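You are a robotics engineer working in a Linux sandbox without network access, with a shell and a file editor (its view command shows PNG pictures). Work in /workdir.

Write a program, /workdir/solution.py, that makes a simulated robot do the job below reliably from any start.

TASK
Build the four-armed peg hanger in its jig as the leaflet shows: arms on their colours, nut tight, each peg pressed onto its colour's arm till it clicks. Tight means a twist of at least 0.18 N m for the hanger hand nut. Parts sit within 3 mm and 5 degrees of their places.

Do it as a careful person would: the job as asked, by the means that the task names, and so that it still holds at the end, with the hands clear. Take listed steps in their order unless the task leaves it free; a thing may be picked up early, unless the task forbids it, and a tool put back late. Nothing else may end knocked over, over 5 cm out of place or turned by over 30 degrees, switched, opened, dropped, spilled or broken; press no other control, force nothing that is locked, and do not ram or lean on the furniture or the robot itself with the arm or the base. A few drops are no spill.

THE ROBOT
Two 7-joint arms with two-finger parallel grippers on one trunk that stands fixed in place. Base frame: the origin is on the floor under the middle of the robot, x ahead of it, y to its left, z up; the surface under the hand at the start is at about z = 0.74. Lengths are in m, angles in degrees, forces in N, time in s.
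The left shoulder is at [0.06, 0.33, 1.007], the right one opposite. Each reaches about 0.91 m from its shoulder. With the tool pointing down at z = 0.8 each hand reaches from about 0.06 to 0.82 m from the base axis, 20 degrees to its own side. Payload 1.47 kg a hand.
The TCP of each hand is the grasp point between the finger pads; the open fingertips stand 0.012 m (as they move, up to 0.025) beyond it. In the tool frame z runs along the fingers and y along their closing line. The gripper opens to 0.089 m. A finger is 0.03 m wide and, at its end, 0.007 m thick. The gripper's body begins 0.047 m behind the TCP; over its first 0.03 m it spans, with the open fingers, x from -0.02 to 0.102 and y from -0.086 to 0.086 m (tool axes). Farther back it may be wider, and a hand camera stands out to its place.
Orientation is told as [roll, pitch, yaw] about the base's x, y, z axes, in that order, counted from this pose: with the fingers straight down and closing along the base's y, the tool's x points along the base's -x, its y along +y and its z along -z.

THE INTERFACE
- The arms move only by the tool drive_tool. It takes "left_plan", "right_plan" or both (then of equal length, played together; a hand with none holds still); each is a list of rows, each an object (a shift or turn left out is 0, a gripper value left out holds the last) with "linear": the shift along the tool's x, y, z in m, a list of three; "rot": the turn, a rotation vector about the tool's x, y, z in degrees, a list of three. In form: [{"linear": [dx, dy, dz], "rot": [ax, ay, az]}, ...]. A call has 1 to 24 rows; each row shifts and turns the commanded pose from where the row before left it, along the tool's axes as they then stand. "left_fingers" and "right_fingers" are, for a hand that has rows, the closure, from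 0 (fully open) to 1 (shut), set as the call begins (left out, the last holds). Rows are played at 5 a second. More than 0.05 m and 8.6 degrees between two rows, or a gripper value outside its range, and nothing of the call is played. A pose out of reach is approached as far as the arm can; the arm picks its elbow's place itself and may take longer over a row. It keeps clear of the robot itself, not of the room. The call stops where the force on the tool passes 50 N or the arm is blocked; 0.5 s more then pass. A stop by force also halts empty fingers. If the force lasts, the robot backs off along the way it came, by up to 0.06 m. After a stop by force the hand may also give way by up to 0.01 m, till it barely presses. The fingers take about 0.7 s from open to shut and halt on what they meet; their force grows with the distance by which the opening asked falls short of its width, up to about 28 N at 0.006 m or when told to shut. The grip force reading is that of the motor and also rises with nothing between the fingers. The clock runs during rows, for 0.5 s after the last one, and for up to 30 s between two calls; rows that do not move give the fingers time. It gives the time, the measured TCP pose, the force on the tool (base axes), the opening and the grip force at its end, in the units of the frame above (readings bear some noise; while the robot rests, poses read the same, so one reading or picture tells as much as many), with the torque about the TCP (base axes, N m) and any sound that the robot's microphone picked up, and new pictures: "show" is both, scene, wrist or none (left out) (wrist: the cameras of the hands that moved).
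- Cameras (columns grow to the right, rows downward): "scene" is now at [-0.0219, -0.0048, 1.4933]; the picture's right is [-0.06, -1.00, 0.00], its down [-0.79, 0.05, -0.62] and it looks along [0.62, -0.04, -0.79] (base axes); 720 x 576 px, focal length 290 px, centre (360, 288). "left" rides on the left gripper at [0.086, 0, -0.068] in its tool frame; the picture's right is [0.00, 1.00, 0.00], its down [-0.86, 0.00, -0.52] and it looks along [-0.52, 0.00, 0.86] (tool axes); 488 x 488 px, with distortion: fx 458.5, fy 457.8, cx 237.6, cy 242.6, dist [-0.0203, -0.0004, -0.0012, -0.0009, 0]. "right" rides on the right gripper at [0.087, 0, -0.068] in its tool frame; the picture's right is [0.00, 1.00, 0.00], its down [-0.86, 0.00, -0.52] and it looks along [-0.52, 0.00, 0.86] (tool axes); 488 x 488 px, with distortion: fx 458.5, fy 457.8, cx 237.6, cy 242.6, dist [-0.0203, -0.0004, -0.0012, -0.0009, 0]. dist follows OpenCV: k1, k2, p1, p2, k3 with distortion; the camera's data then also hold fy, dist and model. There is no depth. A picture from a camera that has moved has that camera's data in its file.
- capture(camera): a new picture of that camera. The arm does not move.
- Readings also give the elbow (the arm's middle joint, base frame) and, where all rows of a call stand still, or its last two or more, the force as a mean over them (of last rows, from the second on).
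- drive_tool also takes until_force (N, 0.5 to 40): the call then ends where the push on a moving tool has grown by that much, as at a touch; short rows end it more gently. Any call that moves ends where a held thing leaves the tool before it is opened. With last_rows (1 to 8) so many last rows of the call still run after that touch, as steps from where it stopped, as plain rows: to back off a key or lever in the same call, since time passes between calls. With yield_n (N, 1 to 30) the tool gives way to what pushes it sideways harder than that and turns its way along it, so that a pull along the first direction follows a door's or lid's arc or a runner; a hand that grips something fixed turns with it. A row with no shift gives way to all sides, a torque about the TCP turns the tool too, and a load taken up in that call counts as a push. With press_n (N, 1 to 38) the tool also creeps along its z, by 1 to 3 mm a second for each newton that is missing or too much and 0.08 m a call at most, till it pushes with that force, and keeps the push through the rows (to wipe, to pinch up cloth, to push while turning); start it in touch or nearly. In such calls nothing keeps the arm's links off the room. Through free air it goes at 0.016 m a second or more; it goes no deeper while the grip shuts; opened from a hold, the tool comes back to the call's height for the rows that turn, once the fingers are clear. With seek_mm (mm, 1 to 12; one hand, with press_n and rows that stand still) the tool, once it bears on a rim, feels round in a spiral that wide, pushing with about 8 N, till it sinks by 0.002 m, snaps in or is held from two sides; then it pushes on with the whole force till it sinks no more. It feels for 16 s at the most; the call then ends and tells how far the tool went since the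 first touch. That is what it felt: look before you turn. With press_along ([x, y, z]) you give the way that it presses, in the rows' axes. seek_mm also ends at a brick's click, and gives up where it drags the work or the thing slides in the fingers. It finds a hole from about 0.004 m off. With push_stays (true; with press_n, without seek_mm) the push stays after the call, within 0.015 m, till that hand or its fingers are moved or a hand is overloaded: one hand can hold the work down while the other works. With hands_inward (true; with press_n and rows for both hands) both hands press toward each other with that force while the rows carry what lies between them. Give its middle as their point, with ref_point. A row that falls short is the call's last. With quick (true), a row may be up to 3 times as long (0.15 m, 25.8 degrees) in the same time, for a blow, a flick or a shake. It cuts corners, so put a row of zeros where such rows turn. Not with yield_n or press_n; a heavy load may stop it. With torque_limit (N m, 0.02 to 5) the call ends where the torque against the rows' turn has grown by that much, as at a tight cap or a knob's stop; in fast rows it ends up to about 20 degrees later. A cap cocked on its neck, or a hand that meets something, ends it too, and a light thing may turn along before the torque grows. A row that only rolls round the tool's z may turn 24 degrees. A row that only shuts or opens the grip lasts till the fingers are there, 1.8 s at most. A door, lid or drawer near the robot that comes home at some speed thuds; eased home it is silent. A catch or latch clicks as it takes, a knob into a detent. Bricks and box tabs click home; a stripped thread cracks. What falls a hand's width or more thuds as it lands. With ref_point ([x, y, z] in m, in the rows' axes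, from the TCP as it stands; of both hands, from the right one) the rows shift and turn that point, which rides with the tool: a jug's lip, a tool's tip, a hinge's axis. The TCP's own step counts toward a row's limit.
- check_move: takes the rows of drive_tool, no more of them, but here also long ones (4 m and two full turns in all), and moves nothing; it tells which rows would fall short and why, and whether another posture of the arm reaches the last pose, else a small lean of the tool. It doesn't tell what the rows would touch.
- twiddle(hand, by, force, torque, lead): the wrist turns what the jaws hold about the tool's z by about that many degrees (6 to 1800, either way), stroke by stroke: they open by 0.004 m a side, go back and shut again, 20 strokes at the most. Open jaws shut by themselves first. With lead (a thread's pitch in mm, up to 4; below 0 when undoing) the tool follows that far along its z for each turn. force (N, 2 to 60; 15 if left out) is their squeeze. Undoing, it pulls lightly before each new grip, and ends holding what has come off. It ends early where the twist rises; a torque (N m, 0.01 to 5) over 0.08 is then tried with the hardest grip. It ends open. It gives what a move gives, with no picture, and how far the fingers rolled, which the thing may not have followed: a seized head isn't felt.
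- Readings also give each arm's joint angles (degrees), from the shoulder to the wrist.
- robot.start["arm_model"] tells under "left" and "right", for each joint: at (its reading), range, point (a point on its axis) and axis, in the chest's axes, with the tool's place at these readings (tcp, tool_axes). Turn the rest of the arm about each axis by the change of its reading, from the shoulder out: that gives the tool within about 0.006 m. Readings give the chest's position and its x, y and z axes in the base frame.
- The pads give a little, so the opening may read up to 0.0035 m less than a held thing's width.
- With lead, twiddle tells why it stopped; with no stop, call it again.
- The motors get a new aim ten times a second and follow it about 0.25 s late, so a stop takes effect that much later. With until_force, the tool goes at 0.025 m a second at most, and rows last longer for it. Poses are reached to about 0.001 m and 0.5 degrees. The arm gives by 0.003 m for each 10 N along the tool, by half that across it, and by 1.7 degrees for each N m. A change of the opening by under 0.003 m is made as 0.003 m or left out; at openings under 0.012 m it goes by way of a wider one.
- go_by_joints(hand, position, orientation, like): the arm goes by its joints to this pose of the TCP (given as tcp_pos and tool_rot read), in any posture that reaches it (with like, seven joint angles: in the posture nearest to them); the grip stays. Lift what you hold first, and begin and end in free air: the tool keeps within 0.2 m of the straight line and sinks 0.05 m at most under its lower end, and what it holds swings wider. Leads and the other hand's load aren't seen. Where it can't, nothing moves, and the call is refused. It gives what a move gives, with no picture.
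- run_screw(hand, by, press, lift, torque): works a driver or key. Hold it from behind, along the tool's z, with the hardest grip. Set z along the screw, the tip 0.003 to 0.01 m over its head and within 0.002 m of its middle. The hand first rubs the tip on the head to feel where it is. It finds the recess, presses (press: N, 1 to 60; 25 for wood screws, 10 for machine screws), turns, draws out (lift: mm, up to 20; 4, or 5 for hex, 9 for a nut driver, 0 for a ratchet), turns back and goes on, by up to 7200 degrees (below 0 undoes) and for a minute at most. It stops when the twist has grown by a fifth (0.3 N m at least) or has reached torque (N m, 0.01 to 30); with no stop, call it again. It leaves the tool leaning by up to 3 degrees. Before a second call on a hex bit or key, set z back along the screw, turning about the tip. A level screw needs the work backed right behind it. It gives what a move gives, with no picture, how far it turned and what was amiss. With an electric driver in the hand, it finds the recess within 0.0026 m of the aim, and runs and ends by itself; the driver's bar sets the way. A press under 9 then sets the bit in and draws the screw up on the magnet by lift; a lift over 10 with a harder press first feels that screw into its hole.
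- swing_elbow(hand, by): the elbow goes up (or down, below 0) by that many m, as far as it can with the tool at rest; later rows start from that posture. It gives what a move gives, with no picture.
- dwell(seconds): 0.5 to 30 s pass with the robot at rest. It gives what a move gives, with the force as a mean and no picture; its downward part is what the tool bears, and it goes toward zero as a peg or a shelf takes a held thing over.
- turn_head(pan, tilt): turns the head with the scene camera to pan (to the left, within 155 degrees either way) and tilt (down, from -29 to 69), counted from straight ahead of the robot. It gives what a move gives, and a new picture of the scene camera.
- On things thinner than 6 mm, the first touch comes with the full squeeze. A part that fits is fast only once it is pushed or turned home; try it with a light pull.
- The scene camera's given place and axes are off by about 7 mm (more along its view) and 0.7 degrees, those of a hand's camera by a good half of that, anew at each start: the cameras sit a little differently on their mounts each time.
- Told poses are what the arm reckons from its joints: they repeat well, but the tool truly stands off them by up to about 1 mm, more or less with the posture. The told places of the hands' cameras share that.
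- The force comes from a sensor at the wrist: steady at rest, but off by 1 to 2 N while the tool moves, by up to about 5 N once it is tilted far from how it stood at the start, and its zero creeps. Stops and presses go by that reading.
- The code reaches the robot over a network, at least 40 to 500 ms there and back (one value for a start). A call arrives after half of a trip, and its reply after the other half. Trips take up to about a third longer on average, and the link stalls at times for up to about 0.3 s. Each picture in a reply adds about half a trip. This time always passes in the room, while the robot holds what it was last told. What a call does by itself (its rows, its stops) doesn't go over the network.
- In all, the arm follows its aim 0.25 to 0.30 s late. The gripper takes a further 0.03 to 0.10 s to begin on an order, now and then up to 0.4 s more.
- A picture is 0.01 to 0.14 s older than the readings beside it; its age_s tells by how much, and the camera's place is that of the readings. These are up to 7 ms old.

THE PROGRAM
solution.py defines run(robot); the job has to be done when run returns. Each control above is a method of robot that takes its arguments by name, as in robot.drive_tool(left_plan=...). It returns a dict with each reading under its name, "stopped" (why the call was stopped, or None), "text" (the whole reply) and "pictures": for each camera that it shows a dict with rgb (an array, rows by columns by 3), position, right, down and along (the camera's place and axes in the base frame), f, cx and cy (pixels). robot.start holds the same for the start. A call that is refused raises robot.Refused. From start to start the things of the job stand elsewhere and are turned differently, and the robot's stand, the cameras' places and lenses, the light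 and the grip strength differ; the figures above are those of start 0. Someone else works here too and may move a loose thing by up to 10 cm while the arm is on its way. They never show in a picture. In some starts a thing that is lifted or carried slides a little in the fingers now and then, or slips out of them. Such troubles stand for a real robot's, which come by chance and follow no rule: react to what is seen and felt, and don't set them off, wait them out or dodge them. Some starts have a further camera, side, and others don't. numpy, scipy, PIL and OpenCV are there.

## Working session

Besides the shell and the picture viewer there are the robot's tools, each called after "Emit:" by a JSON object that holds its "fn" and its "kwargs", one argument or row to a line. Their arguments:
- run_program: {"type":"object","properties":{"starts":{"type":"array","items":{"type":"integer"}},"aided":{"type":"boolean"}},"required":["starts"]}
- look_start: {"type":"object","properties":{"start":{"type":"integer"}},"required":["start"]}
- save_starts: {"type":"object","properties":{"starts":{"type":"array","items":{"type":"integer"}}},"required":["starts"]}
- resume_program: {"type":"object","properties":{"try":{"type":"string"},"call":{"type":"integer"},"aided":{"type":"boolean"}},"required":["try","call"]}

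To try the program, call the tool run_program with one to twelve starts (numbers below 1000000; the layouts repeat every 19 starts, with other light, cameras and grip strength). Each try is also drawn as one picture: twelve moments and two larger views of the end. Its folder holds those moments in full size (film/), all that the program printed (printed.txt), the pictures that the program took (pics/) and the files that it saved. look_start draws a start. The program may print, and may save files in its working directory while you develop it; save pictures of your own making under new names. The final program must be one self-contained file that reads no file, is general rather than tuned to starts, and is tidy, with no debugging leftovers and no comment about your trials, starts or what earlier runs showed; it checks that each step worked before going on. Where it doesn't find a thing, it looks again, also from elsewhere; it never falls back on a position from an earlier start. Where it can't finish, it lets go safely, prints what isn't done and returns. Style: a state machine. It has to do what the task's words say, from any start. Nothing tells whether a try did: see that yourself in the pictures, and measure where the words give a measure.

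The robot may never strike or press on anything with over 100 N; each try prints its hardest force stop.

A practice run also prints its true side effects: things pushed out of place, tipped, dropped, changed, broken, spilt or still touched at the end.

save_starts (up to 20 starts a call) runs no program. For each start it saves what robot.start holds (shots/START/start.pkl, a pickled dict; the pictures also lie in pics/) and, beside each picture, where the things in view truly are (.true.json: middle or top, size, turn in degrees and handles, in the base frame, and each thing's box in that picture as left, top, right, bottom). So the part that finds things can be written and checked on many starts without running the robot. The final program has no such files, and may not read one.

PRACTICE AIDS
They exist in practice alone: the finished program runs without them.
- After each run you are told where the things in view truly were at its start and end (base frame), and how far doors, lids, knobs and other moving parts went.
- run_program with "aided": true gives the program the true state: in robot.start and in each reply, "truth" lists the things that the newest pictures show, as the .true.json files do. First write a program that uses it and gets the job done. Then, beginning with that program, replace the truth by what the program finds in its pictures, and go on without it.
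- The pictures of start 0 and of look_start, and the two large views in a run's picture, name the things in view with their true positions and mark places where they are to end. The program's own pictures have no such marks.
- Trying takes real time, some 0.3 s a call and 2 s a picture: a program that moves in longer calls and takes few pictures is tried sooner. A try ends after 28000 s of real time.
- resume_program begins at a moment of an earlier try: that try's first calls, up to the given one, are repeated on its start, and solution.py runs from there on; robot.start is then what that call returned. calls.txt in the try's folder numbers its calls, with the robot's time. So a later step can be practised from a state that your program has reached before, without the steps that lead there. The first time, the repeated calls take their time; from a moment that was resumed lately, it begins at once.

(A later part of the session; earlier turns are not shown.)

```bash
cd /workdir && wc -l src/*.py dev/debug.py && cat src/a_geom.py src/b_vision.py
```

```text
  196 src/a_geom.py
  443 src/b_vision.py
  249 src/c_robot.py
  126 src/d_scene.py
  128 src/e_world.py
  169 src/f_plan.py
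  454 src/g_job.py
  100 dev/debug.py
 1865 total
"""Build the four-armed peg hanger in its jig.

Both hand cameras are calibrated on the hub's coloured seats. From then on all
poses are 4 x 4 matrices in the jig's frame: the origin is the middle of the
hub's top, z is up and x points between the yellow and the pink seat. Parts are
found by colour, measured by fitting their outlines, and moved with grasps that
are checked for reach and clearance. A state machine (class Job) takes the
leaflet's steps in order and checks each one before it goes on.
"""
import itertools
from collections import Counter, namedtuple

import cv2
import numpy as np
from scipy import ndimage
from scipy.spatial import ConvexHull
from scipy.spatial.transform import Rotation

MM = 0.001


# ---------------------------------------------------------------- rigid motions

def frame(position=(0, 0, 0), rotation=np.eye(3)):
    pose = np.eye(4)
    pose[:3, :3], pose[:3, 3] = rotation, position
    return pose


def shift(x=0.0, y=0.0, z=0.0):
    return frame((x, y, z))


def turn(axis, degrees):
    return frame(rotation=Rotation.from_euler(axis, degrees, degrees=True).as_matrix())


def nudge(step):
    """The motion for a shift (m) and a rotation vector (rad), six numbers."""
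    return frame(step[:3], Rotation.from_rotvec(step[3:6]).as_matrix())


def step_between(first, second):
    """The six numbers that nudge first, in its own axes, to second."""
    change = inverse(first) @ second
    return np.r_[change[:3, 3], Rotation.from_matrix(change[:3, :3]).as_rotvec()]


def gap(first, second):
    """Distance (m) and angle (degrees) between two poses."""
    step = step_between(first, second)
    return np.linalg.norm(step[:3]), np.degrees(np.linalg.norm(step[3:]))


def inverse(pose):
    return np.linalg.inv(pose)


def apply(pose, points):
    """Points carried by a pose, or by each of a stack of poses."""
    return points @ np.swapaxes(pose[..., :3, :3], -1, -2) + pose[..., None, :3, 3]


def raised(pose, height):
    pose = pose.copy()
    pose[..., 2, 3] += height
    return pose


def unit(vector):
    return vector / (np.linalg.norm(vector, axis=-1, keepdims=True) + 1e-12)


def dot(first, second):
    return (first * second).sum(-1)


def heading(pose):
    return np.degrees(np.arctan2(pose[1, 0], pose[0, 0]))


def lean(pose):
    """Degrees between a pose's z and the vertical, upward."""
    return np.degrees(np.arccos(np.clip(pose[..., 2, 2], -1, 1)))


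def swing(first, second):
    """Rotation vector of the shortest turn from one direction to another."""
    axis = np.cross(first, second)
    return unit(axis) * np.arctan2(np.linalg.norm(axis), dot(first, second))


def spread(shift_mm, turn_degrees):
    """Standard deviations of the six numbers of a step."""
    return np.r_[np.broadcast_to(shift_mm, 3) * MM, np.radians(np.broadcast_to(turn_degrees, 3))]


DOWN = turn('y', 180)       # the tool with its fingers straight down


# ---------------------------------------------------------------- shapes (mm)

def box(xs, ys, zs):
    return np.array(list(itertools.product(xs, ys, zs))) * MM


def lathe(profile, x=0.0, sides=20):
    """A convex round piece from (radius, height) pairs."""
    angles = np.arange(sides) * 2 * np.pi / sides
    return np.array([(x + r * np.cos(a), r * np.sin(a), z) for r, z in profile for a in angles]) * MM


def slab(outline, half_width):
    """A convex outline in x and z, drawn out along y."""
    return np.array([(x, y, z) for x, z in outline for y in (-half_width, half_width)]) * MM


def surface_points(pieces, spacing):
    """Points all over convex pieces, about spacing apart."""
    points = []
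    for piece in pieces:
        for a, b, c in piece[ConvexHull(piece).simplices]:
            count = int(2 * max(map(np.linalg.norm, (a - b, b - c, c - a))) / spacing) + 1
            i, j = np.triu_indices(count + 1)
            points.append(a + np.outer(i, b - c) / count + np.outer(j, c - a) / count)
    points = np.concatenate(points)
    _, kept = np.unique(np.round(points / spacing), axis=0, return_index=True)
    return np.concatenate([points[kept]] + [piece for piece in pieces if len(piece) <= 12])


class Shape:
    """A kind of part.

    pieces are convex, and so are the fewer blocks that enclose them; ribs may stand off them by roughness. entry
    is how far the part goes down over its pins or stud. postures are the ways to lie that a search tries, with
    the longest side along x; look_alikes are the turns that leave the outline nearly as it is. rims are the
    holes as (x, z, radius, side of z that they face), marks the holes and studs as (x, z, side).
    """

    def __init__(self, name, pieces, blocks=(), height=0, entry=0, postures=(), look_alikes=(), rims=(), marks=(),
                 roughness=0.0):
        self.name, self.pieces, self.blocks, self.marks = name, pieces, blocks, marks
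        self.roughness = roughness * MM
        self.rims = [(x * MM, z * MM, radius * MM, side) for x, z, radius, side in rims]
        self.middle, self.entry = np.array([0, 0, height / 2 * MM]), entry * MM
        self.postures = [turn('zxy', angles) for angles in postures]
        self.look_alikes = [np.eye(4)] + [frame(self.middle) @ turn(axis, 180) @ frame(-self.middle) for axis in look_alikes]
        self.cloud = surface_points(pieces, 4 * MM)
        self.skin = surface_points(pieces, 1.5 * MM)
        self.size = np.linalg.norm(self.cloud - self.middle, axis=1).max()


def mirrored(outline):
    return [slab(outline, 6), slab([(-x, z) for x, z in outline], 6)]


STUDS, HOLES = (-14.5, 25.5, 65.5), (-66.5, -51.5)      # along an arm, from its middle
BAR = box((-74.5, 74.5), (-9, 9), (0, 10))
ARM = Shape('arm', [BAR] + [lathe([(2.5, 10), (2.5, 15), (1.3, 17)], x, 10) for x in STUDS], [BAR], 10, 9.5,
            [(0, roll, 0) for roll in (0, 45, 90, 135)], 'xyz',
            [(x, z, 3.25, side) for x in HOLES for z, side in ((10, 1), (0, -1))],
            [(x, z, side) for x in HOLES for z, side in ((10, 1), (0, -1))] + [(x, 12, 1) for x in STUDS])
PLATE = Shape('clamp plate', [lathe([(44, 0), (44, 4)], sides=48), lathe([(14, 4), (14, 14)])],
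              [lathe([(44.5, 0), (44.5, 4)]), lathe([(14.5, 4), (14.5, 14)], sides=12)], 4, 20,
              [(0, 0, 0), (0, 18, 0), (0, -18, 0), (0, 0, 18), (0, 0, -18)], 'x', [(0, 14, 4.5, 1), (0, 0, 4.5, -1)])
NUT = Shape('nut', [lathe([(15.9, 0), (16.7, 1.5), (16.7, 14.5), (15.9, 16)], sides=24)],
            [lathe([(17.5, 0), (17.5, 16)], sides=12)], 16, 6,
            [(0, 0, 0), (0, 45, 0), (0, -45, 0), (0, 0, 45), (0, 0, -45), (0, 90, 0), (0, 0, 90)], '',
            [(0, 16, 4, 1), (0, 0, 4, -1)], roughness=0.5)
PEG = Shape('peg', [lathe([(6, 0), (6, 8), (2.2, 12)], sides=16), lathe([(2.2, 12), (2.2, 31)], sides=8)]
            + mirrored([(13.3, 12), (10.5, 12), (0.3, 32), (6.2, 31)])
            + mirrored([(0.3, 32), (6.2, 31), (7, 42), (2.8, 42)])
            + mirrored([(2.8, 42), (7, 42), (3.3, 56), (0.2, 56), (0.2, 53)]),
            [slab([(side * x, z) for x, z in ((6, 0), (13.3, 12), (7, 42), (3.3, 56)) for side in (1, -1)], 6)], 56, 7,
            [(yaw, 0, pitch) for pitch in (90, -90) for yaw in (0, 45, 90, 135)])

SEATS = {'yellow': 45, 'blue': 135, 'green': -135, 'pink': -45}     # directions from the hub's middle
PEG_ORDER = ('pink', 'yellow', 'blue', 'green')
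ARM_RADIUS = 88.5 * MM              # from the hub's middle to a seated arm's middle
ARM_TOP, PLATE_TOP = 10 * MM, 24 * MM
BOARD_Z, TABLE_Z = -86 * MM, -100 * MM
BOARD = box((-150, 140), (-378, 378), (-100, -86))
POSTS = Shape('posts', [apply(turn('z', angle), box((138, 162), (-14, 14), (-86, 0))) for angle in SEATS.values()])
HUB = Shape('hub', [lathe([(45.8, -7), (45.8, 0)], sides=48)], [lathe([(46.3, -7), (46.3, 0)])])
CENTRE = [*HUB.pieces, lathe([(4, 0), (4, 30)], sides=8), box((-29, 29), (-40, 40), (-86, -6))]
JIG = CENTRE + POSTS.pieces
HUB_PINS = [apply(turn('z', angle), lathe([(2.8, 0), (2.8, 9.5)], x, 8)) for angle in SEATS.values() for x in (22, 37)]
RACK = [shift(x * MM, side * y * MM, BOARD_Z) for x in (-62, -120) for y in (185, 243, 301) for side in (1, -1)]
RACK_PINS = [apply(pose, lathe([(2.5, 0), (2.5, 8)], sides=8)) for pose in RACK]
SEARCH_FROM, SEARCH_TO = (-0.3, -0.56), (0.36, 0.56)
LEAFLET_WIDTH, LEAFLET_HEIGHT, LEAFLET_SLOPE = 0.43, 0.275, 1.8
HUB_ABOVE_FLOOR = 0.74 - TABLE_Z    # roughly; the cameras measure it


def arm_seat(colour):
    return turn('z', SEATS[colour]) @ shift(ARM_RADIUS)


# ---------------------------------------------------------------- pictures

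OPPONENT = {'yellow': (0.3, 0.7, -1), 'blue': (-0.8, -0.2, 1), 'green': (-0.5, 1, -0.5), 'pink': (0.6, -1, 0.4),
            'orange': (1, -0.9, -0.1), 'wood': (1, 0, -1), 'white': (0, 0.2, 0.8), 'dark': (-0.33, -0.34, -0.33)}


class Picture:
    """A hand camera's picture, placed in the jig's frame, with its pixels sorted by colour."""

    def __init__(self, data, hand):
        self.hand, self.opening = hand, hand.opening
        axes = np.array([data['right'], data['down'], data['along']]).T
        self.told = frame(data['position'], Rotation.from_matrix(axes).as_matrix())
        self.told_tool = hand.told()
        self.focal = np.array([data['f'], data.get('fy', data['f'])])
        self.centre = np.array([data['cx'], data['cy']])
        self.distortion = np.array(data.get('dist', np.zeros(5)), float)
        self.raw = data['rgb']
        self.size = np.array(self.raw.shape[1::-1])
        self.develop()

    def develop(self):
        """Balance the white and find the place and the colours, by the hand's present calibration."""
        self.camera = inverse(self.hand.jig) @ self.told @ self.hand.mount
        self.tool = inverse(self.hand.jig) @ self.told @ inverse(self.hand.told_mount)
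        self.to_camera = inverse(self.camera)
        self.rgb = cv2.GaussianBlur(self.raw.astype(np.float32), (0, 0), 0.7) * self.hand.white_gain.astype(np.float32)
        hue, saturation, value = cv2.split(cv2.cvtColor(self.rgb, cv2.COLOR_RGB2HSV))
        chroma = saturation * value
        off_wood = hue - (29.5 + 11.5 * saturation)
        self.masks = {
            'yellow': (off_wood > 6.5) & (hue < 68) & (saturation > 0.25) & (chroma > 38),
            'blue': (hue > 185) & (hue < 235) & (saturation > 0.24) & (chroma > 12) & (chroma > 62 - 110 * saturation),
            'green': (hue > 72) & (hue < 155) & (saturation > 0.18) & (chroma > 14),
            'pink': ((hue > 305) | (hue < 8)) & (saturation > 0.2) & (chroma > 16),
            'orange': (off_wood < np.where(saturation > 0.5, -4.5, -11)) & (hue > 10) & (saturation > 0.27) & (chroma > 35),
            'wood': (abs(off_wood) < 6) & (saturation > 0.28) & (chroma > 22)}
        self.paleness = np.where(saturation < 0.2, value, 0)

    def project(self, points, to_camera=None):
        inside = apply(self.to_camera if to_camera is None else to_camera, points)
        depth = np.maximum(inside[..., 2], 5 * MM)
        x, y = np.clip(inside[..., 0] / depth, -2.5, 2.5), np.clip(inside[..., 1] / depth, -2.5, 2.5)
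        k1, k2, p1, p2, k3 = self.distortion
        square = np.minimum(x * x + y * y, 1.0)
        gain = 1 + square * (k1 + square * (k2 + square * k3))
        bent = np.stack([x * gain + 2 * p1 * x * y + p2 * (square + 2 * x * x),
                         y * gain + 2 * p2 * x * y + p1 * (square + 2 * y * y)], -1)
        return bent * self.focal + self.centre

    def rays(self, pixels):
        matrix = np.array([[self.focal[0], 0, self.centre[0]], [0, self.focal[1], self.centre[1]], [0, 0, 1]])
        flat = cv2.undistortPoints(np.reshape(pixels, (-1, 1, 2)).astype(float), matrix, self.distortion)[:, 0]
        return unit(np.c_[flat, np.ones(len(flat))]) @ self.camera[:3, :3].T

    def on_level(self, pixels, height):
        rays = self.rays(pixels)
        return self.camera[:3, 3] + rays * ((height - self.camera[2, 3]) / np.minimum(rays[:, 2], -0.05))[:, None]

    def shows(self, pixels, border=3):
        return ((pixels >= border) & (pixels <= self.size - 1 - border)).all(-1)

    def at(self, image, pixels):
        """An image's values at the nearest pixels."""
        column, row = np.moveaxis(np.clip(np.rint(pixels), 0, self.size - 1).astype(int), -1, 0)
        return image[row, column]

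    def edges(self, colour, pixels, normals, reach):
        """Along each outward normal, how far off the colour's edge lies (pixels), and whether there is one."""
        steps = np.arange(-reach - 4, reach + 4.25, 0.5)
        lines = (pixels[:, None] + normals[:, None] * steps[:, None]).astype(np.float32)
        signal = cv2.remap(self.rgb, lines, None, cv2.INTER_LINEAR) @ np.float32(OPPONENT[colour])
        fall = (signal[:, :-4] - signal[:, 4:])[:, 2:-2]
        places = steps[4:-4]
        if colour in self.masks:
            member = self.at(self.masks[colour], lines).astype(np.float32)
            member = ndimage.uniform_filter1d(member, 4, axis=1)
            evidence, least = member[:, 1:-7] - member[:, 7:-1], 0.45
        else:
            evidence, least = fall / np.maximum(abs(signal).max(1, keepdims=True), 20), 0.12
        evidence = evidence * (abs(places) <= reach + 0.5)
        best = np.argmax(evidence * (1 - 0.3 * abs(places) / reach), 1)
        weight = np.clip(fall, 0, None) * (abs(places - places[best, None]) <= 2)
        weight = np.clip(weight - 0.5 * weight.max(1, keepdims=True), 0, None)
        found = (evidence.max(1) > least) & (weight.max(1) > 2)
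        return weight @ places / (weight.sum(1) + 1e-9), found


Edges = namedtuple('Edges', 'picture points targets normals')      # model points and where they are seen


def misfit(edges, to_camera):
    return dot(edges.picture.project(edges.points, to_camera) - edges.targets, edges.normals)


def solve(errors, start, prior, scale, rounds=3):
    """Robust Gauss-Newton on pixel errors; prior holds the standard deviations of the unknowns about zero."""
    unknowns = start.copy()
    for _ in range(rounds):
        base = errors(unknowns)
        slope = np.stack([errors(unknowns + 1e-5 * axis) - base for axis in np.eye(len(start))], 1) / 1e-5
        weighted = slope.T / (1 + (base / scale) ** 2) ** 2
        unknowns -= np.linalg.solve(weighted @ slope + np.diag(prior ** -2.0), weighted @ base + unknowns / prior ** 2)
    return unknowns


# ---------------------------------------------------------------- the hub and the cameras' calibration

def seat_marks(colour):
    """Points on the edges of a coloured seat, and the outward directions there."""
    across, along = np.linspace(-10, 10, 12), np.linspace(15, 38, 14)
    marks = np.array([(13, y, 0, -1, 0, 0) for y in across]
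                     + [(x, 12 * side, 0, 0, side, 0) for x in along for side in (1, -1)], float)
    rotation = turn('z', SEATS[colour])[:3, :3]
< truncated lines 323-382 >
...en(edges.points) > 40 else []
        level, unknowns = hand.jig, np.r_[step_between(np.eye(4), hand.mount), np.zeros(6)]
        for scale in (2, 1) if reach else (20, 4, 1):
            unknowns = solve(errors, unknowns, np.r_[spread(5, 0.6), spread((20, 20, 0.01), (0.05, 0.05, 5))], scale)
        jig = level @ nudge(unknowns[6:])
        hand.mount, hand.jig = nudge(unknowns[:6]), frame(jig[:3, 3]) @ turn('z', heading(jig))
        for picture in pictures:
            picture.develop()
    return np.median(abs(errors(unknowns))) < 0.8


def white_gain(pictures):
    """The gains that make the bare parts of the hub grey."""
    bare = np.concatenate([apply(turn('z', angle), box((28, 32, 36), (-4, 0, 4), [0])) for angle in (0, 90, 180, 270)])
    white = np.concatenate([picture.at(picture.raw, picture.project(bare)) for picture in pictures]) + 1.0
    return np.median(white.mean(1, keepdims=True) / white, 0)


# ---------------------------------------------------------------- measuring a part

Model = namedtuple('Model', 'shape colour pose others')     # others: what may hide it, as (colour, piece)
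Fit = namedtuple('Fit', 'pose support count')       # support: the share of the outline that is seen where it should be


def covered(picture, pieces):
    """The pixels that convex pieces take up."""
    mask = np.zeros(picture.raw.shape[:2], np.uint8)
    for piece in pieces:
        if apply(picture.to_camera, piece)[:, 2].min() > 5 * MM:
            cv2.fillConvexPoly(mask, cv2.convexHull(np.rint(picture.project(piece) * 16).astype(np.int32)), 1, shift=4)
    return mask


def outline(picture, shape, pose, spacing=4.0):
    """Points of a shape that lie on its outline in a picture, and the outward normals in the picture."""
    to_camera, points, normals = picture.to_camera @ pose, [], []
    for piece in shape.pieces:
        pixels = picture.project(piece, to_camera)
        ring = cv2.convexHull(pixels.astype(np.float32), returnPoints=False)[:, 0]
        sides = pixels[np.roll(ring, -1)] - pixels[ring]
        reached = np.r_[0, np.cumsum(np.linalg.norm(sides, axis=1))]
        stations = np.arange(spacing / 2, reached[-1], max(spacing, reached[-1] / 250))
        side = np.searchsorted(reached, stations) - 1
        share = ((stations - reached[side]) / np.diff(reached)[side])[:, None]
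        points.append(piece[ring[side]] * (1 - share) + piece[np.roll(ring, -1)[side]] * share)
        normals.append(unit(sides[side, ::-1] * (1, -1)))
    points, normals = np.concatenate(points), np.concatenate(normals)
    own = covered(picture, [apply(pose, piece) for piece in shape.pieces])
    pixels = picture.project(points, to_camera)
    outer = (picture.at(own, pixels + 2 * normals) == 0) & (picture.at(own, pixels + 4 * normals) == 0)
    return points[outer], normals[outer]


def rims(picture, shape, pose):
    """Points on the rims of the holes that face the camera, and the normals that lead out of the holes."""
    to_camera, points, normals = picture.to_camera @ pose, [np.zeros((0, 3))], [np.zeros((0, 2))]
    ring = lathe([(1 / MM, 0)], sides=14)
    for x, z, radius, side in shape.rims:
        if side * unit(inverse(to_camera)[:3, 3] - (x, 0, z))[2] > 0.45:
            points.append((x, 0, z) + radius * ring)
            pixels = picture.project(points[-1], to_camera)
            across = unit(np.roll(pixels, 1, 0) - np.roll(pixels, -1, 0))[:, ::-1] * (1, -1)
            normals.append(across * np.sign(dot(across, pixels - pixels.mean(0)))[:, None])
    return np.concatenate(points), np.concatenate(normals)


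def hidden(eye, points, planes, behind):
    """Which lines of sight to points pass through a convex piece before them or, with behind, anywhere."""
    start = (planes[:, :3] @ eye + planes[:, 3])[:, None]
    rate = planes[:, :3] @ (points - eye).T
    crossing = -start / np.where(abs(rate) < 1e-12, 1e-12, rate)
    enters = np.where(rate < 0, crossing, 0).max(0)
    leaves = np.where(rate >= 0, crossing, np.inf).min(0)
    return (enters < leaves) & (behind | (enters < 1 - 3 * MM / np.linalg.norm(points - eye, axis=1)))


def screens(picture, shape, colour, pose, others):
    """What may hide a part or blend with it: the fingers and the other (colour, piece) pairs near the line of sight."""
    eye, found = picture.camera[:3, 3], []
    middle = apply(pose, shape.middle[None])[0] - eye
    fingers = [(None, apply(picture.tool, piece)) for piece in finger_pieces(picture.opening) + knuckle_pieces(picture.opening)]
    for tint, piece in fingers + others:
        centre = piece.mean(0)
        size = np.linalg.norm(piece - centre, axis=1).max()
        widths = np.arcsin(np.minimum(1, [(shape.size + 15 * MM) / np.linalg.norm(middle), size / np.linalg.norm(centre - eye)]))
        if dot(unit(middle), unit(centre - eye)) > np.cos(widths.sum()):
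            planes = np.unique(ConvexHull(piece).equations.round(6), axis=0) - (0, 0, 0, 0.7 * MM)
            found.append((planes, tint == colour))
    return found


def part_edges(picture, shape, colour, pose, blinds, reach):
    """The edges of a part that are found near where they should be, and how many were looked for."""
    found, sought = [], 0
    for signal, (points, normals) in ((colour, outline(picture, shape, pose)), ('dark', rims(picture, shape, pose))):
        placed = apply(pose, points)
        pixels = picture.project(placed)
        usable = picture.shows(pixels, 6)
        for planes, blends in blinds:
            usable &= ~hidden(picture.camera[:3, 3], placed, planes, blends and signal != 'dark')
        points, pixels, normals = points[usable], pixels[usable], normals[usable]
        if len(points) and (signal != 'dark' or reach < 5):
            offsets, good = picture.edges(signal, pixels, normals, reach)
            found.append((points[good], (pixels + normals * offsets[:, None])[good], normals[good]))
            sought += len(points)
    return (Edges(picture, *map(np.concatenate, zip(*found))) if found else None), sought


def register(models, axes, doubt, pictures, reaches=(10, 6, 3, 2)):
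    """Fit models to pictures as one rigid body, whose pose is about axes, with errors of about doubt in those axes.

    The arm's reckoning errs a little with its posture, so each of several pictures may see the body a little aside.
    """
    def bodies(unknowns):
        body = axes @ nudge(unknowns[:6])
        return [frame(picture.camera[:3, :2] @ aside) @ body for picture, aside in zip(pictures, unknowns[6:].reshape(-1, 2))]

    def errors(unknowns):
        seen = bodies(unknowns)
        return np.concatenate([misfit(edges, edges.picture.to_camera @ seen[index] @ place) for edges, index, place in sightings])

    views = [(index, model, inverse(axes) @ model.pose, screens(picture, *model))
             for index, picture in enumerate(pictures) for model in models]
    prior = np.r_[doubt / 2, np.full(2 * len(pictures), 0.2 * MM if len(pictures) > 1 else 1e-6)]
    best = np.zeros(len(prior))
    slack = max(model.shape.roughness * picture.focal[0] / gap(picture.camera, model.pose)[0]
                for picture in pictures for model in models)
    for reach in np.add(reaches, round(slack)):
        seen = bodies(best)
        found = [(*part_edges(pictures[index], model.shape, model.colour, seen[index] @ place, blinds, reach), index, place)
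                 for index, model, place, blinds in views]
        sightings = [(edges, index, place) for edges, _, index, place in found if edges and len(edges.points)]
        if not sightings:
            return Fit(axes, 0.0, 0)
        best = solve(errors, best, prior, reach / 2.5)
    count = int((abs(errors(best)) < 1.2 + slack).sum())
    return Fit(axes @ nudge(best[:6]), count / sum(sought for _, sought, *_ in found), count)


def measure(shape, colour, guess, doubt, pictures, others, reaches=(10, 6, 3, 2), axes=None):
    """Fit a part's outline to pictures, from a guess whose errors, in its own or the given axes, are about doubt."""
    axes = guess if axes is None else axes
    fit = register([Model(shape, colour, guess, others)], axes, doubt, pictures, reaches)
    return fit._replace(pose=fit.pose @ inverse(axes) @ guess)


def likeness(shape, pose, pictures):
    """How well the holes and studs that a pose lets see stand out from the smooth faces."""
    score = 0.0
    for picture in pictures:
        eye = apply(inverse(pose), picture.camera[None, :3, 3])[0]
        for x, z, side in shape.marks:
            patch = lathe([(radius, z) for radius in (1, 2, 3, 4)], x, 12)
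            pixels = picture.project(apply(pose, patch))
            if side * unit(eye - (x * MM, 0, z * MM))[2] > 0.3 and picture.shows(pixels).all():
                brightness = picture.at(picture.rgb, pixels).max(1) + 1
                uneven = brightness - patch @ np.linalg.lstsq(patch + (0, 0, MM), brightness, rcond=None)[0]
                score += np.clip(uneven.std() / brightness.mean() / 0.035 - 1, -1, 1)
    return score


# ---------------------------------------------------------------- finding a part

def unexplained(picture, colour, others):
    """The pixels of a colour that no known thing accounts for, and the pixels behind which something may hide."""
    fingers = [apply(picture.tool, piece) for piece in finger_pieces(picture.opening) + knuckle_pieces(picture.opening)]
    grow = np.ones((7, 7), np.uint8)
    alike = cv2.dilate(covered(picture, [piece for tint, piece in others if tint in (colour, 'any')]), grow)
    blind = cv2.dilate(covered(picture, fingers + [piece for _, piece in others]), grow)
    mask = white_discs(picture) if colour == 'white' else picture.masks[colour].astype(np.uint8)
    mask = cv2.morphologyEx(mask & ~alike, cv2.MORPH_OPEN, np.ones((3, 3), np.uint8))
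    return cv2.morphologyEx(mask, cv2.MORPH_CLOSE, np.ones((5, 5), np.uint8)), blind


def white_discs(picture):
    """Pale patches about the plate's size that stand out from their surroundings at some brightness."""
    discs = np.zeros(picture.paleness.shape, np.uint8)
    for level in np.geomspace(60, 205, 14):
        pale = cv2.morphologyEx((picture.paleness > level).astype(np.uint8), cv2.MORPH_OPEN, np.ones((3, 3), np.uint8))
        for contour in cv2.findContours(pale, cv2.RETR_EXTERNAL, cv2.CHAIN_APPROX_SIMPLE)[0]:
            if cv2.contourArea(contour) > 400:
                flat = np.float32(picture.on_level(contour[:, 0], BOARD_Z)[:, :2])
                radius = cv2.minEnclosingCircle(flat)[1]
                if 33 * MM < radius < 62 * MM and cv2.contourArea(flat) > 0.4 * np.pi * radius ** 2:
                    disc = cv2.fillConvexPoly(np.zeros_like(discs), cv2.convexHull(contour), 1)
                    if np.median(picture.paleness[disc > 0]) > 1.2 * level:
                        discs |= disc
    return discs


def carve(points, views):
    """For each point, how many views show the colour there; 0 where a view shows something else."""
    votes = np.zeros(len(points), int)
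    alive = np.arange(len(points))
    for picture, mask, blind in views:
        pixels = picture.project(points[alive])
        inside = picture.shows(pixels, 0)
        hit = inside & (picture.at(mask, pixels) > 0)
        votes[alive[hit]] += 1
        near = picture.at(cv2.dilate(mask, np.ones((5, 5), np.uint8)) | blind, pixels) > 0
        votes[alive[inside & ~near]] = 0
        alive = alive[near | ~inside]
    return votes


def clumps(points, votes, spacing):
    """The groups of neighbouring points with votes, the best seen first."""
    points, votes = points[votes > 0], votes[votes > 0]
    if not len(points):
        return []
    cells = np.floor((points - points.min(0)) / (2.5 * spacing)).astype(int)
    grid = np.zeros(cells.max(0) + 1, bool)
    grid[tuple(cells.T)] = True
    labels = ndimage.label(grid, np.ones((3, 3, 3)))[0][tuple(cells.T)]
    weights = np.bincount(labels, votes ** 2)
    return [points[labels == label] for label in np.argsort(-weights) if (labels == label).sum() >= 12]


def recognise(shape, colour, clump, pictures, others):
    """The pose of a part that fills a clump of points, out of all the ways in which it may lie."""
    middle = clump.mean(0)
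    along = np.linalg.svd((clump - middle) * (1, 1, 0.5), full_matrices=False)[2][0]
    across = unit(np.cross((1e-3, 0, 1), along))
    extent = np.percentile((clump - middle) @ along, (0.5, 99.5))
    slack = shape.size - np.ptp(extent) / 2
    fits = []
    for offset in (0, -slack, slack) if shape is ARM and abs(slack) > 6 * MM else (0,):
        place = frame(middle + (extent.mean() + offset) * along, np.c_[along, across, np.cross(along, across)])
        for posture in shape.postures:
            guess = place @ posture @ frame(-shape.middle)
            fits.append(measure(shape, colour, guess, spread(8, 25), pictures, others, (14, 9, 5, 2)))
    fits.sort(key=lambda fit: -fit.support * fit.count)
    twins = [measure(shape, colour, fit.pose @ flip, spread(4, 10), pictures, others, (5, 3, 2))
             for fit in fits[:2] for flip in shape.look_alikes]
    most = max(fit.count for fit in twins) + 1
    return max(twins, key=lambda fit: fit.support + fit.count / most + 0.04 * likeness(shape, fit.pose, pictures))


def leaflet_points(foot, low, high):
    """Points over a leaflet that leans back from the y axis of foot, between two values of y."""
    x, y = (grid.ravel() for grid in np.meshgrid(np.arange(-2 * MM, 0.3, 1.4 * MM), np.arange(low, high, 1.4 * MM)))
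    return apply(foot, np.c_[x, y, TABLE_Z + np.minimum((x + 4 * MM) * LEAFLET_SLOPE, LEAFLET_HEIGHT)])


def find_leaflet(pictures):
    """Points over the leaflet and its stand, from the line where its paper meets the table; or None."""
    points = []
    for picture in pictures:
        paper = cv2.morphologyEx((picture.paleness > 75).astype(np.uint8), cv2.MORPH_OPEN, np.ones((3, 3), np.uint8))
        border = (cv2.dilate(picture.masks['wood'].astype(np.uint8), np.ones((5, 5), np.uint8)) & paper) > 0
        if border.any():
            points.append(picture.on_level(np.argwhere(border)[:, ::-1], TABLE_Z))
    points = np.concatenate(points + [np.zeros((0, 3))])
    points = points[(points[:, 0] > 0.15) & (points[:, 0] < 0.42) & (abs(points[:, 1]) < 0.4)]
    best = 0, None, None
    for angle in np.arange(-25, 25.1, 0.5):
        depth, width = apply(turn('z', -angle), points)[:, :2].T
        counts, steps = np.histogram(depth, np.arange(0.1, 0.5, 2 * MM))
        counts = np.convolve(counts, (1, 1, 1), 'same')
        if counts.max() > best[0]:
            foot = steps[counts.argmax()] + MM
            best = counts.max(), turn('z', angle) @ shift(foot), width[abs(depth - foot) < 3 * MM]
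    count, place, widths = best
    if count < 300:
        return None
    low, high = np.percentile(widths, (0.5, 99.5))
    unseen = max(0.0, LEAFLET_WIDTH - (high - low)) + 10 * MM
    return leaflet_points(place, low - unseen, high + unseen)
```

```bash
cd /workdir && cat src/c_robot.py src/d_scene.py
```

```text
# ---------------------------------------------------------------- the robot

FULL_OPENING = 89 * MM
UPPER_ARM, FOREARM, FOREARM_KINK, WRIST_OFFSET, TOOL_LENGTH = 0.2977, 0.3512, np.radians(12.75), 0.076, 0.247
ROW_SHIFT, ROW_TURN, CALL_ROWS = 0.045, 8.2, 24
PRESS_STEP, PRESS_STEPS = 4 * MM, 16
PUSH_GIVE, SIDE_GIVE = 0.45 * MM, 0.2 * MM      # by how much the arm gives for each newton
OWN_SIDE = (-0.21, 0.5)     # how far a hand may go to its side of the jig's middle: clear of the other, over the table

# spare reach (m), the wrist's bend and the last joint's turn (degrees), and the elbow's height over the shoulder
Posture = namedtuple('Posture', 'spare bend twist elbow')


class Trouble(Exception):
    """A step did not go as it should."""


class Lost(Trouble):
    """The part is not as it was thought to be."""


class Dropped(Trouble):
    """The held part is no longer in the hand."""


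def fingertip(opening):
    """How far the fingertips stand beyond the TCP."""
    return np.sqrt(0.055 ** 2 - (opening / 2 - 0.009) ** 2) - 0.030


def finger_pieces(opening):
    inner, tip = opening / 2 / MM, fingertip(opening) / MM
    return [box((-16, 16), (side * inner, side * (inner + thick)), (tip - start, tip - end))
            for side in (1, -1) for thick, start, end in ((7, 0, 8), (13, 7.5, 40))]


def knuckle_pieces(opening):
    inner, tip = opening / 2 / MM, fingertip(opening) / MM
    wide = 57 + 0.7 * inner
    return [np.concatenate([box((-half, half), [side * y], [z]) for y, z in outline])
            for side in (1, -1) for half, outline in (
                (15, [(inner, tip - 40), (inner + 13, tip - 40), (inner + 31, tip - 57), (inner + 5, tip - 70)]),
                (9, [(inner + 29, tip - 54), (wide, -39), (wide, -48), (52, -70), (20, -55)]))]


BODY = [np.concatenate([box((-24, 24), (-52, 52), [-46]), box((-38, 38), (-46, 46), [-150])]),
        box((-57, -30), (-17, 17), (-120, -78)), box((66, 104), (-20, 20), (-98, -47)),
        box((24, 66), (-8, 8), (-125, -47)), lathe([(54, -150), (54, -290)], sides=12)]


class Hand:
    """One arm: where its tool is, what it can reach, and its moves, all in the jig's frame."""

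    def __init__(self, robot, name):
        self.robot, self.name = robot, name
        self.side = 1 if name == 'left' else -1
        self.reply = robot.start
        self.shoulder = np.add(robot.start['chest position'], robot.start['arm_model'][name]['point'][0])
        self.jig = np.eye(4)            # the jig in the base frame, as this arm reckons it
        self.mount = np.eye(4)          # the true camera in the told camera's frame
        self.told_mount = np.eye(4)     # the told camera in the tool's frame
        self.offset = np.zeros(6)       # tool as told by the camera's data, less tool as told by the readings
        self.white_gain = np.ones(3)
        self.aim = self.told()
        self.clicked = False
        self.parked = False
        self.learn_mount([Picture(robot.start['pictures'][name], self)])

    def learn_mount(self, pictures):
        mounts = np.array([inverse(picture.told_tool) @ picture.told for picture in pictures])
        self.told_mount = frame(mounts[:, :3, 3].mean(0), Rotation.from_matrix(mounts[:, :3, :3]).mean().as_matrix())

    def reading(self, name):
        return self.reply[f'{self.name}_{name}']

    def told(self):
        rotation = Rotation.from_euler('xyz', self.reading('tool_rot'), degrees=True).as_matrix()
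        return frame(self.reading('tcp_pos'), rotation) @ DOWN

    def corrected(self, pose, sign):
        rotation = Rotation.from_rotvec(sign * self.offset[3:]).as_matrix() @ pose[:3, :3]
        return frame(pose[:3, 3] + sign * self.offset[:3], rotation)

    @property
    def pose(self):
        return inverse(self.jig) @ self.corrected(self.told(), 1)

    @property
    def aimed(self):
        return inverse(self.jig) @ self.corrected(self.aim, 1)

    @property
    def opening(self):
        return self.reading('grip_width')

    @property
    def force(self):
        return self.reading('force') @ self.jig[:3, :3]

    @property
    def camera(self):
        """The true camera in the tool's frame."""
        return self.told_mount @ self.mount

    def posture(self, poses):
        """How the arm stands at poses, with its elbow up."""
        poses = self.jig @ poses
        x, z = poses[..., :3, 0], poses[..., :3, 2]
        flange = poses[..., :3, 3] - TOOL_LENGTH * z - self.shoulder
        forearm = unit(flange * (1, 1, 0))
        for _ in range(5):
            outward = unit(forearm - dot(forearm, z)[..., None] * z)
            wrist = flange - WRIST_OFFSET * outward
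            span = np.linalg.norm(wrist, axis=-1)
            fold = np.arccos(np.clip((span ** 2 + FOREARM ** 2 - UPPER_ARM ** 2) / (2 * span * FOREARM), -1, 1))
            rise = (np.arcsin(wrist[..., 2] / span) - fold - FOREARM_KINK)[..., None]
            forearm = np.cos(rise) * unit(wrist * (1, 1, 0)) + np.sin(rise) * (0, 0, 1)
        bend = np.degrees(np.arccos(np.clip(dot(forearm, z), -1, 1)))
        twist = np.degrees(np.arctan2(dot(np.cross(outward, x), z), dot(outward, x)))
        elbow = wrist[..., 2] - FOREARM * np.sin(rise[..., 0] + FOREARM_KINK)
        return Posture(np.minimum(UPPER_ARM + FOREARM - span, span - 0.2), bend, twist, elbow)

    def strain(self, poses):
        """0 for an easy pose, growing toward the arm's limits, infinite beyond them."""
        spare, bend, twist, _ = self.posture(poses)
        tool, flange = self.side * poses[..., 1, 3], self.side * (poses[..., 1, 3] - TOOL_LENGTH * poses[..., 1, 2])
        inmost, outmost = np.minimum(tool, flange), np.maximum(tool, flange)
        cost = (2 * np.clip(1 - spare / 0.04, 0, None) ** 2 + 2 * np.clip((35 - bend) / 15, 0, None) ** 2
                + 2 * np.clip((abs(twist) - 140) / 25, 0, None) ** 2 + np.clip(inmost / OWN_SIDE[0], 0, None) ** 2)
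        within = (spare > 0.006) & (bend > 18) & (bend < 150) & (abs(twist) < 165)
        return np.where(within & (inmost > OWN_SIDE[0]) & (outmost < OWN_SIDE[1]), cost, np.inf)

    def call(self, control, **arguments):
        """Make a call that moves this hand, take in its readings and keep track of the commanded pose."""
        try:
            self.reply = getattr(self.robot, control)(**arguments)
        except self.robot.Refused as refusal:
            self.aim = self.told()
            raise Trouble(f'a move was refused: {refusal}')
        heard = ' '.join(line for line in self.reply['text'].splitlines() if line.startswith('heard'))
        self.clicked |= 'snap' in heard or 'click' in heard
        stopped = self.reply['stopped']
        distance, angle = gap(self.aim, self.told())
        if stopped:
            self.aim = self.told()
        elif np.linalg.norm(self.reading('force')) < 3:
            self.aim = self.told() if distance > 6 * MM or angle > 3 or control == 'twiddle' else \
                self.aim @ nudge(0.35 * step_between(self.aim, self.told()))
        if stopped and 'left the tool' in stopped:
            raise Dropped('it left the fingers')
        return stopped

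    def drive(self, poses, row_shift=ROW_SHIFT, rest=0, opening=None, **options):
        """Go through poses in straight steps, then rest for some rows. Tells why it stopped, or None."""
        aims = [self.aim]
        for pose in poses:
            start, goal = aims[-1], self.corrected(self.jig @ pose, -1)
            distance, angle = gap(start, goal)
            count = int(max(distance / row_shift, angle / ROW_TURN)) + 1
            step = step_between(start, goal)
            aims += [start @ nudge(step * (index + 1) / count) for index in range(count)]
        aims += [aims[-1]] * rest
        if opening is not None:
            options[f'{self.name}_fingers'] = float(np.clip(1 - opening / FULL_OPENING, 0, 1))
        for first in range(0, len(aims) - 1, CALL_ROWS):
            part = aims[first:first + CALL_ROWS + 1]
            steps = [step_between(a, b).round(7) for a, b in zip(part, part[1:])]
            rows = [{'linear': step[:3].tolist(), 'rot': np.degrees(step[3:]).tolist()} for step in steps]
            self.aim = part[-1]
            stopped = self.call('drive_tool', **{f'{self.name}_plan': rows}, **options)
            if stopped:
                return stopped
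        return None

    def move(self, poses, **options):
        """Go through poses in free air."""
        stopped = self.drive(poses, **options)
        if stopped or gap(self.pose, poses[-1])[0] > 12 * MM:
            raise Trouble(f'the {self.name} hand did not get where it was sent: {stopped}')

    def touch(self, goal, force, row_shift=4 * MM):
        """Go straight toward a pose until the tool meets a force. Tells whether it did."""
        start = self.aim
        way = unit(self.jig[:3, :3] @ (goal - self.aimed)[:3, 3])
        if not self.drive([goal], row_shift=row_shift, until_force=force):
            return False
        self.aim = frame(way * dot(way, (self.told() - start)[:3, 3])) @ start
        return True

    def press(self, tip, force, unloaded):
        """Push a held thing's tip straight down, step by step, until it clicks or takes a force; then ease off.

        The arm gives sideways and tilts under load, so each step also works off the side force and the tilt.
        """
        start, sideways = self.pose, np.zeros(3)
        for _ in range(PRESS_STEPS):
            load = self.force - unloaded
            if self.clicked or load[2] > force:
                break
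            sideways = 0.5 * sideways + SIDE_GIVE * load * (1, 1, 0)
            down = min(PRESS_STEP, (force - load[2]) * PUSH_GIVE + 0.6 * MM)
            tilt = Rotation.from_matrix(start[:3, :3] @ self.pose[:3, :3].T).as_rotvec()
            step = nudge(np.r_[sideways - (0, 0, down), 0.8 * tilt])
            if self.drive([frame(tip) @ step @ frame(-tip) @ self.aimed], rest=2):
                break
            tip = tip + step[:3, 3]
        self.drive([raised(self.pose, 0.5 * MM)], row_shift=8 * MM, rest=2)

    def lift_elbow(self):
        """Bring the elbow back up if it has swung out to the side."""
        sunk = self.shoulder[2] + self.posture(self.pose).elbow - self.reading('elbow')[2]
        if sunk > 0.025:
            self.call('swing_elbow', hand=self.name, by=round(float(sunk), 3))

    def grip(self, opening):
        self.drive([], rest=2, opening=opening)

    def settle(self, goal, tolerance=0.4 * MM):
        """Work off what is left of a move's error."""
        for attempt in range(4):
            distance, angle = gap(self.pose, goal)
            if distance < tolerance * (1 + attempt / 3) and angle < 0.3 + 0.05 * attempt:
                return
            error = step_between(self.pose, goal)
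            self.drive([self.aimed @ nudge(0.6 * error) if attempt else goal], rest=1)

    def sweep(self, start, goal):
        """Poses along a straight move whose turn keeps the last joint inside its range."""
        tilt = swing(start[:3, 2], goal[:3, 2])
        tilted = frame(rotation=Rotation.from_rotvec(tilt).as_matrix() @ start[:3, :3])
        short = heading(inverse(tilted) @ goal)
        wanted = self.posture(goal).twist - self.posture(start).twist
        roll = short + 360 * np.round((wanted - short) / 360)
        distance = np.linalg.norm(goal[:3, 3] - start[:3, 3])
        count = int(max(distance / ROW_SHIFT, np.hypot(roll, np.degrees(np.linalg.norm(tilt))) / ROW_TURN)) + 1
        return [frame(start[:3, 3] + share * (goal[:3, 3] - start[:3, 3]),
                      Rotation.from_rotvec(share * tilt).as_matrix() @ start[:3, :3]) @ turn('z', share * roll)
                for share in np.arange(1, count + 1) / count]

    def look(self):
        """A new picture from this hand's camera."""
        picture = Picture(self.robot.capture(camera=self.name)['pictures'][self.name], self)
        tool, told = picture.told @ inverse(self.told_mount), self.told()
        offset = np.r_[tool[:3, 3] - told[:3, 3], Rotation.from_matrix(tool[:3, :3] @ told[:3, :3].T).as_rotvec()]
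        if np.linalg.norm(offset[:3]) < 5 * MM:
            self.offset = offset
        return picture


# ---------------------------------------------------------------- the room that the hands have

CELL = 2 * MM
CRUISE = 30 * MM        # the least height of the TCP on longer ways
AREA_FROM, AREA_TO = np.array([-0.36, -0.66]), np.array([0.52, 0.66])


class Relief:
    """The highest thing over each spot of the table."""

    def __init__(self, pieces):
        heights = np.full(np.rint((AREA_TO - AREA_FROM) / CELL).astype(int), TABLE_Z, np.float32)
        for piece in sorted(pieces, key=lambda piece: piece[:, 2].max()):
            outline = cv2.convexHull(np.rint((piece[:, 1::-1] - AREA_FROM[::-1]) / CELL * 16).astype(np.int32))
            cv2.fillConvexPoly(heights, outline, float(piece[:, 2].max()), shift=4)
        self.heights = heights
        self.grown = {}

    @staticmethod
    def cells(points):
        limit = np.rint((AREA_TO - AREA_FROM) / CELL) - 1
        return tuple(np.moveaxis(np.clip(np.rint((points[..., :2] - AREA_FROM) / CELL), 0, limit).astype(int), -1, 0))

    def add(self, points):
        np.maximum.at(self.heights, self.cells(points), points[:, 2])
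        self.grown = {}

    def under(self, points, margin):
        """The greatest height within a margin of each point."""
        radius = int(round(margin / CELL))
        if radius not in self.grown:
            disc = cv2.getStructuringElement(cv2.MORPH_ELLIPSE, (2 * radius + 1,) * 2)
            self.grown[radius] = cv2.dilate(self.heights, disc)
        return self.grown[radius][self.cells(points)]

    def room(self, poses, points, margin):
        """How far each pose could sink before one of its points meets something."""
        poses = np.reshape(poses, (-1, 4, 4)).astype(np.float32)
        room = []
        for first in range(0, len(poses), 200):
            placed = apply(poses[first:first + 200], points.astype(np.float32))
            room.append((placed[..., 2] - self.under(placed, margin)).min(-1))
        return np.concatenate(room) if room else np.zeros(0)


class Gripper:
    """Points on the gripper's surface at one opening."""
    made = {}
    body = surface_points(BODY, 13 * MM)

    def __new__(cls, opening):
        key = int(round(opening / (2 * MM)))
        if key not in cls.made:
            cls.made[key] = gripper = super().__new__(cls)
            gripper.fingers = surface_points(finger_pieces(2 * MM * key), 5 * MM)
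            gripper.knuckles = surface_points(knuckle_pieces(2 * MM * key), 7 * MM)
        return cls.made[key]

    def room(self, relief, poses, extra=0.0):
        """How far each pose could sink and still keep a safe distance from everything."""
        return np.min([relief.room(poses, self.fingers, 2 * MM + extra) - 1.5 * MM,
                       relief.room(poses, self.knuckles, 6 * MM + extra) - 4 * MM,
                       relief.room(poses, self.body, 10 * MM + extra) - 6 * MM], 0)


def viewpoints(hand, points, distance, count, relief):
    """Reachable, free tool poses from which the camera sees points from different sides, in a handy order."""
    tilts = [(0, 0), (12, 0), (-12, 0), (24, 0), (-24, 0), (36, 0), (-36, 0), (0, 12), (0, -12), (0, 24), (0, -24)]
    poses = np.array([turn('z', yaw) @ DOWN @ turn('yx', tilt) for yaw in range(0, 360, 15) for tilt in tilts])
    cameras = poses @ hand.camera
    looks = cameras[:, :3, 2]
    eyes = points.mean(0) - distance * looks
    poses[:, :3, 3] = eyes - cameras[:, :3, 3]
    sight = points[:, None] + (eyes[:, None, None] - points[:, None]) * np.linspace(0.1, 0.9, 40)[:, None]
    blocked = (relief.under(sight, 0) > sight[..., 2]).any(-1).mean(-1)
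    slant = np.degrees(np.arccos(-looks[:, 2]))
    costs = hand.strain(poses) + ((180 - lean(poses)) / 24) ** 2 + 5 * blocked + np.clip(slant - 40, 0, None) / 4
    costs[Gripper(FULL_OPENING).room(relief, poses, 10 * MM) < 10 * MM] = np.inf
    twists = hand.posture(poses).twist - hand.posture(hand.pose).twist
    chosen, ranks = [], costs + abs(twists) / 150
    while len(chosen) < count and ranks.min() < np.inf:
        chosen.append(ranks.argmin())
        apart = np.degrees(np.arccos(np.clip(looks @ looks[chosen].T, -1, 1))).min(1)
        ranks = np.where(apart > 12, costs - np.minimum(apart, 48) / 10, np.inf)
    chosen.sort(key=lambda index: twists[index])
    return poses[chosen[::-1] if chosen and abs(twists[chosen[-1]]) < abs(twists[chosen[0]]) else chosen]


def route(hand, goal, opening, relief, load=None):
    """Poses that lead to a goal: up as far as need be, across, and down. load holds a carried part's points."""
    start, gripper = hand.aimed, Gripper(opening)
    shoulder = apply(inverse(hand.jig), hand.shoulder[None])[0]

    def within_reach(pose):
        inward = unit((shoulder - pose[:3, 3]) * (1, 1, 0))
        return frame(1.1 * max(0.0, 6 * MM - hand.posture(pose).spare) * inward) @ pose

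    def room(poses):
        room = gripper.room(relief, poses, 6 * MM)
        return room if load is None else np.minimum(room, relief.room(poses, load, 10 * MM))

    best = None
    lowest = CRUISE if gap(start, goal)[0] > 40 * MM else -np.inf
    for upright in (False, True):
        for level in np.arange(max(min(start[2, 3], goal[2, 3]), lowest), 0.4, 0.015):
            corners = [raised(pose, max(0.0, level - pose[2, 3])) for pose in (start, goal)]
            if upright:
                corners[1:1] = [frame(pose[:3, 3], Rotation.from_rotvec(swing(pose[:3, 2], -np.eye(3)[2])).as_matrix()
                                      @ pose[:3, :3]) for pose in corners]
            corners = [within_reach(pose) for pose in corners]
            across = [corners[0]] + [pose for a, b in zip(corners, corners[1:]) for pose in hand.sweep(a, b)]
            between = [a @ nudge(step_between(a, b) * share) for a, b in zip(across, across[1:]) for share in (1 / 3, 2 / 3)]
            if room(np.array(across + between)).min() > 6 * MM:
                spare, bend, twist, _ = hand.posture(np.array(across))
                fault = max(0, 15 - bend.min()) + max(0, abs(twist).max() - 170) + max(0, -spare.min() / MM)
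                if best is None or fault < best[0]:
                    best = fault, across + [goal]
                break
        if best and best[0] == 0:
            break
    if best is None:
        raise Trouble('no free way')
    path = [start] + best[1]
    return [b for a, b in zip(path, path[1:]) if max(gap(a, b)) > 1e-6] or [goal]
```

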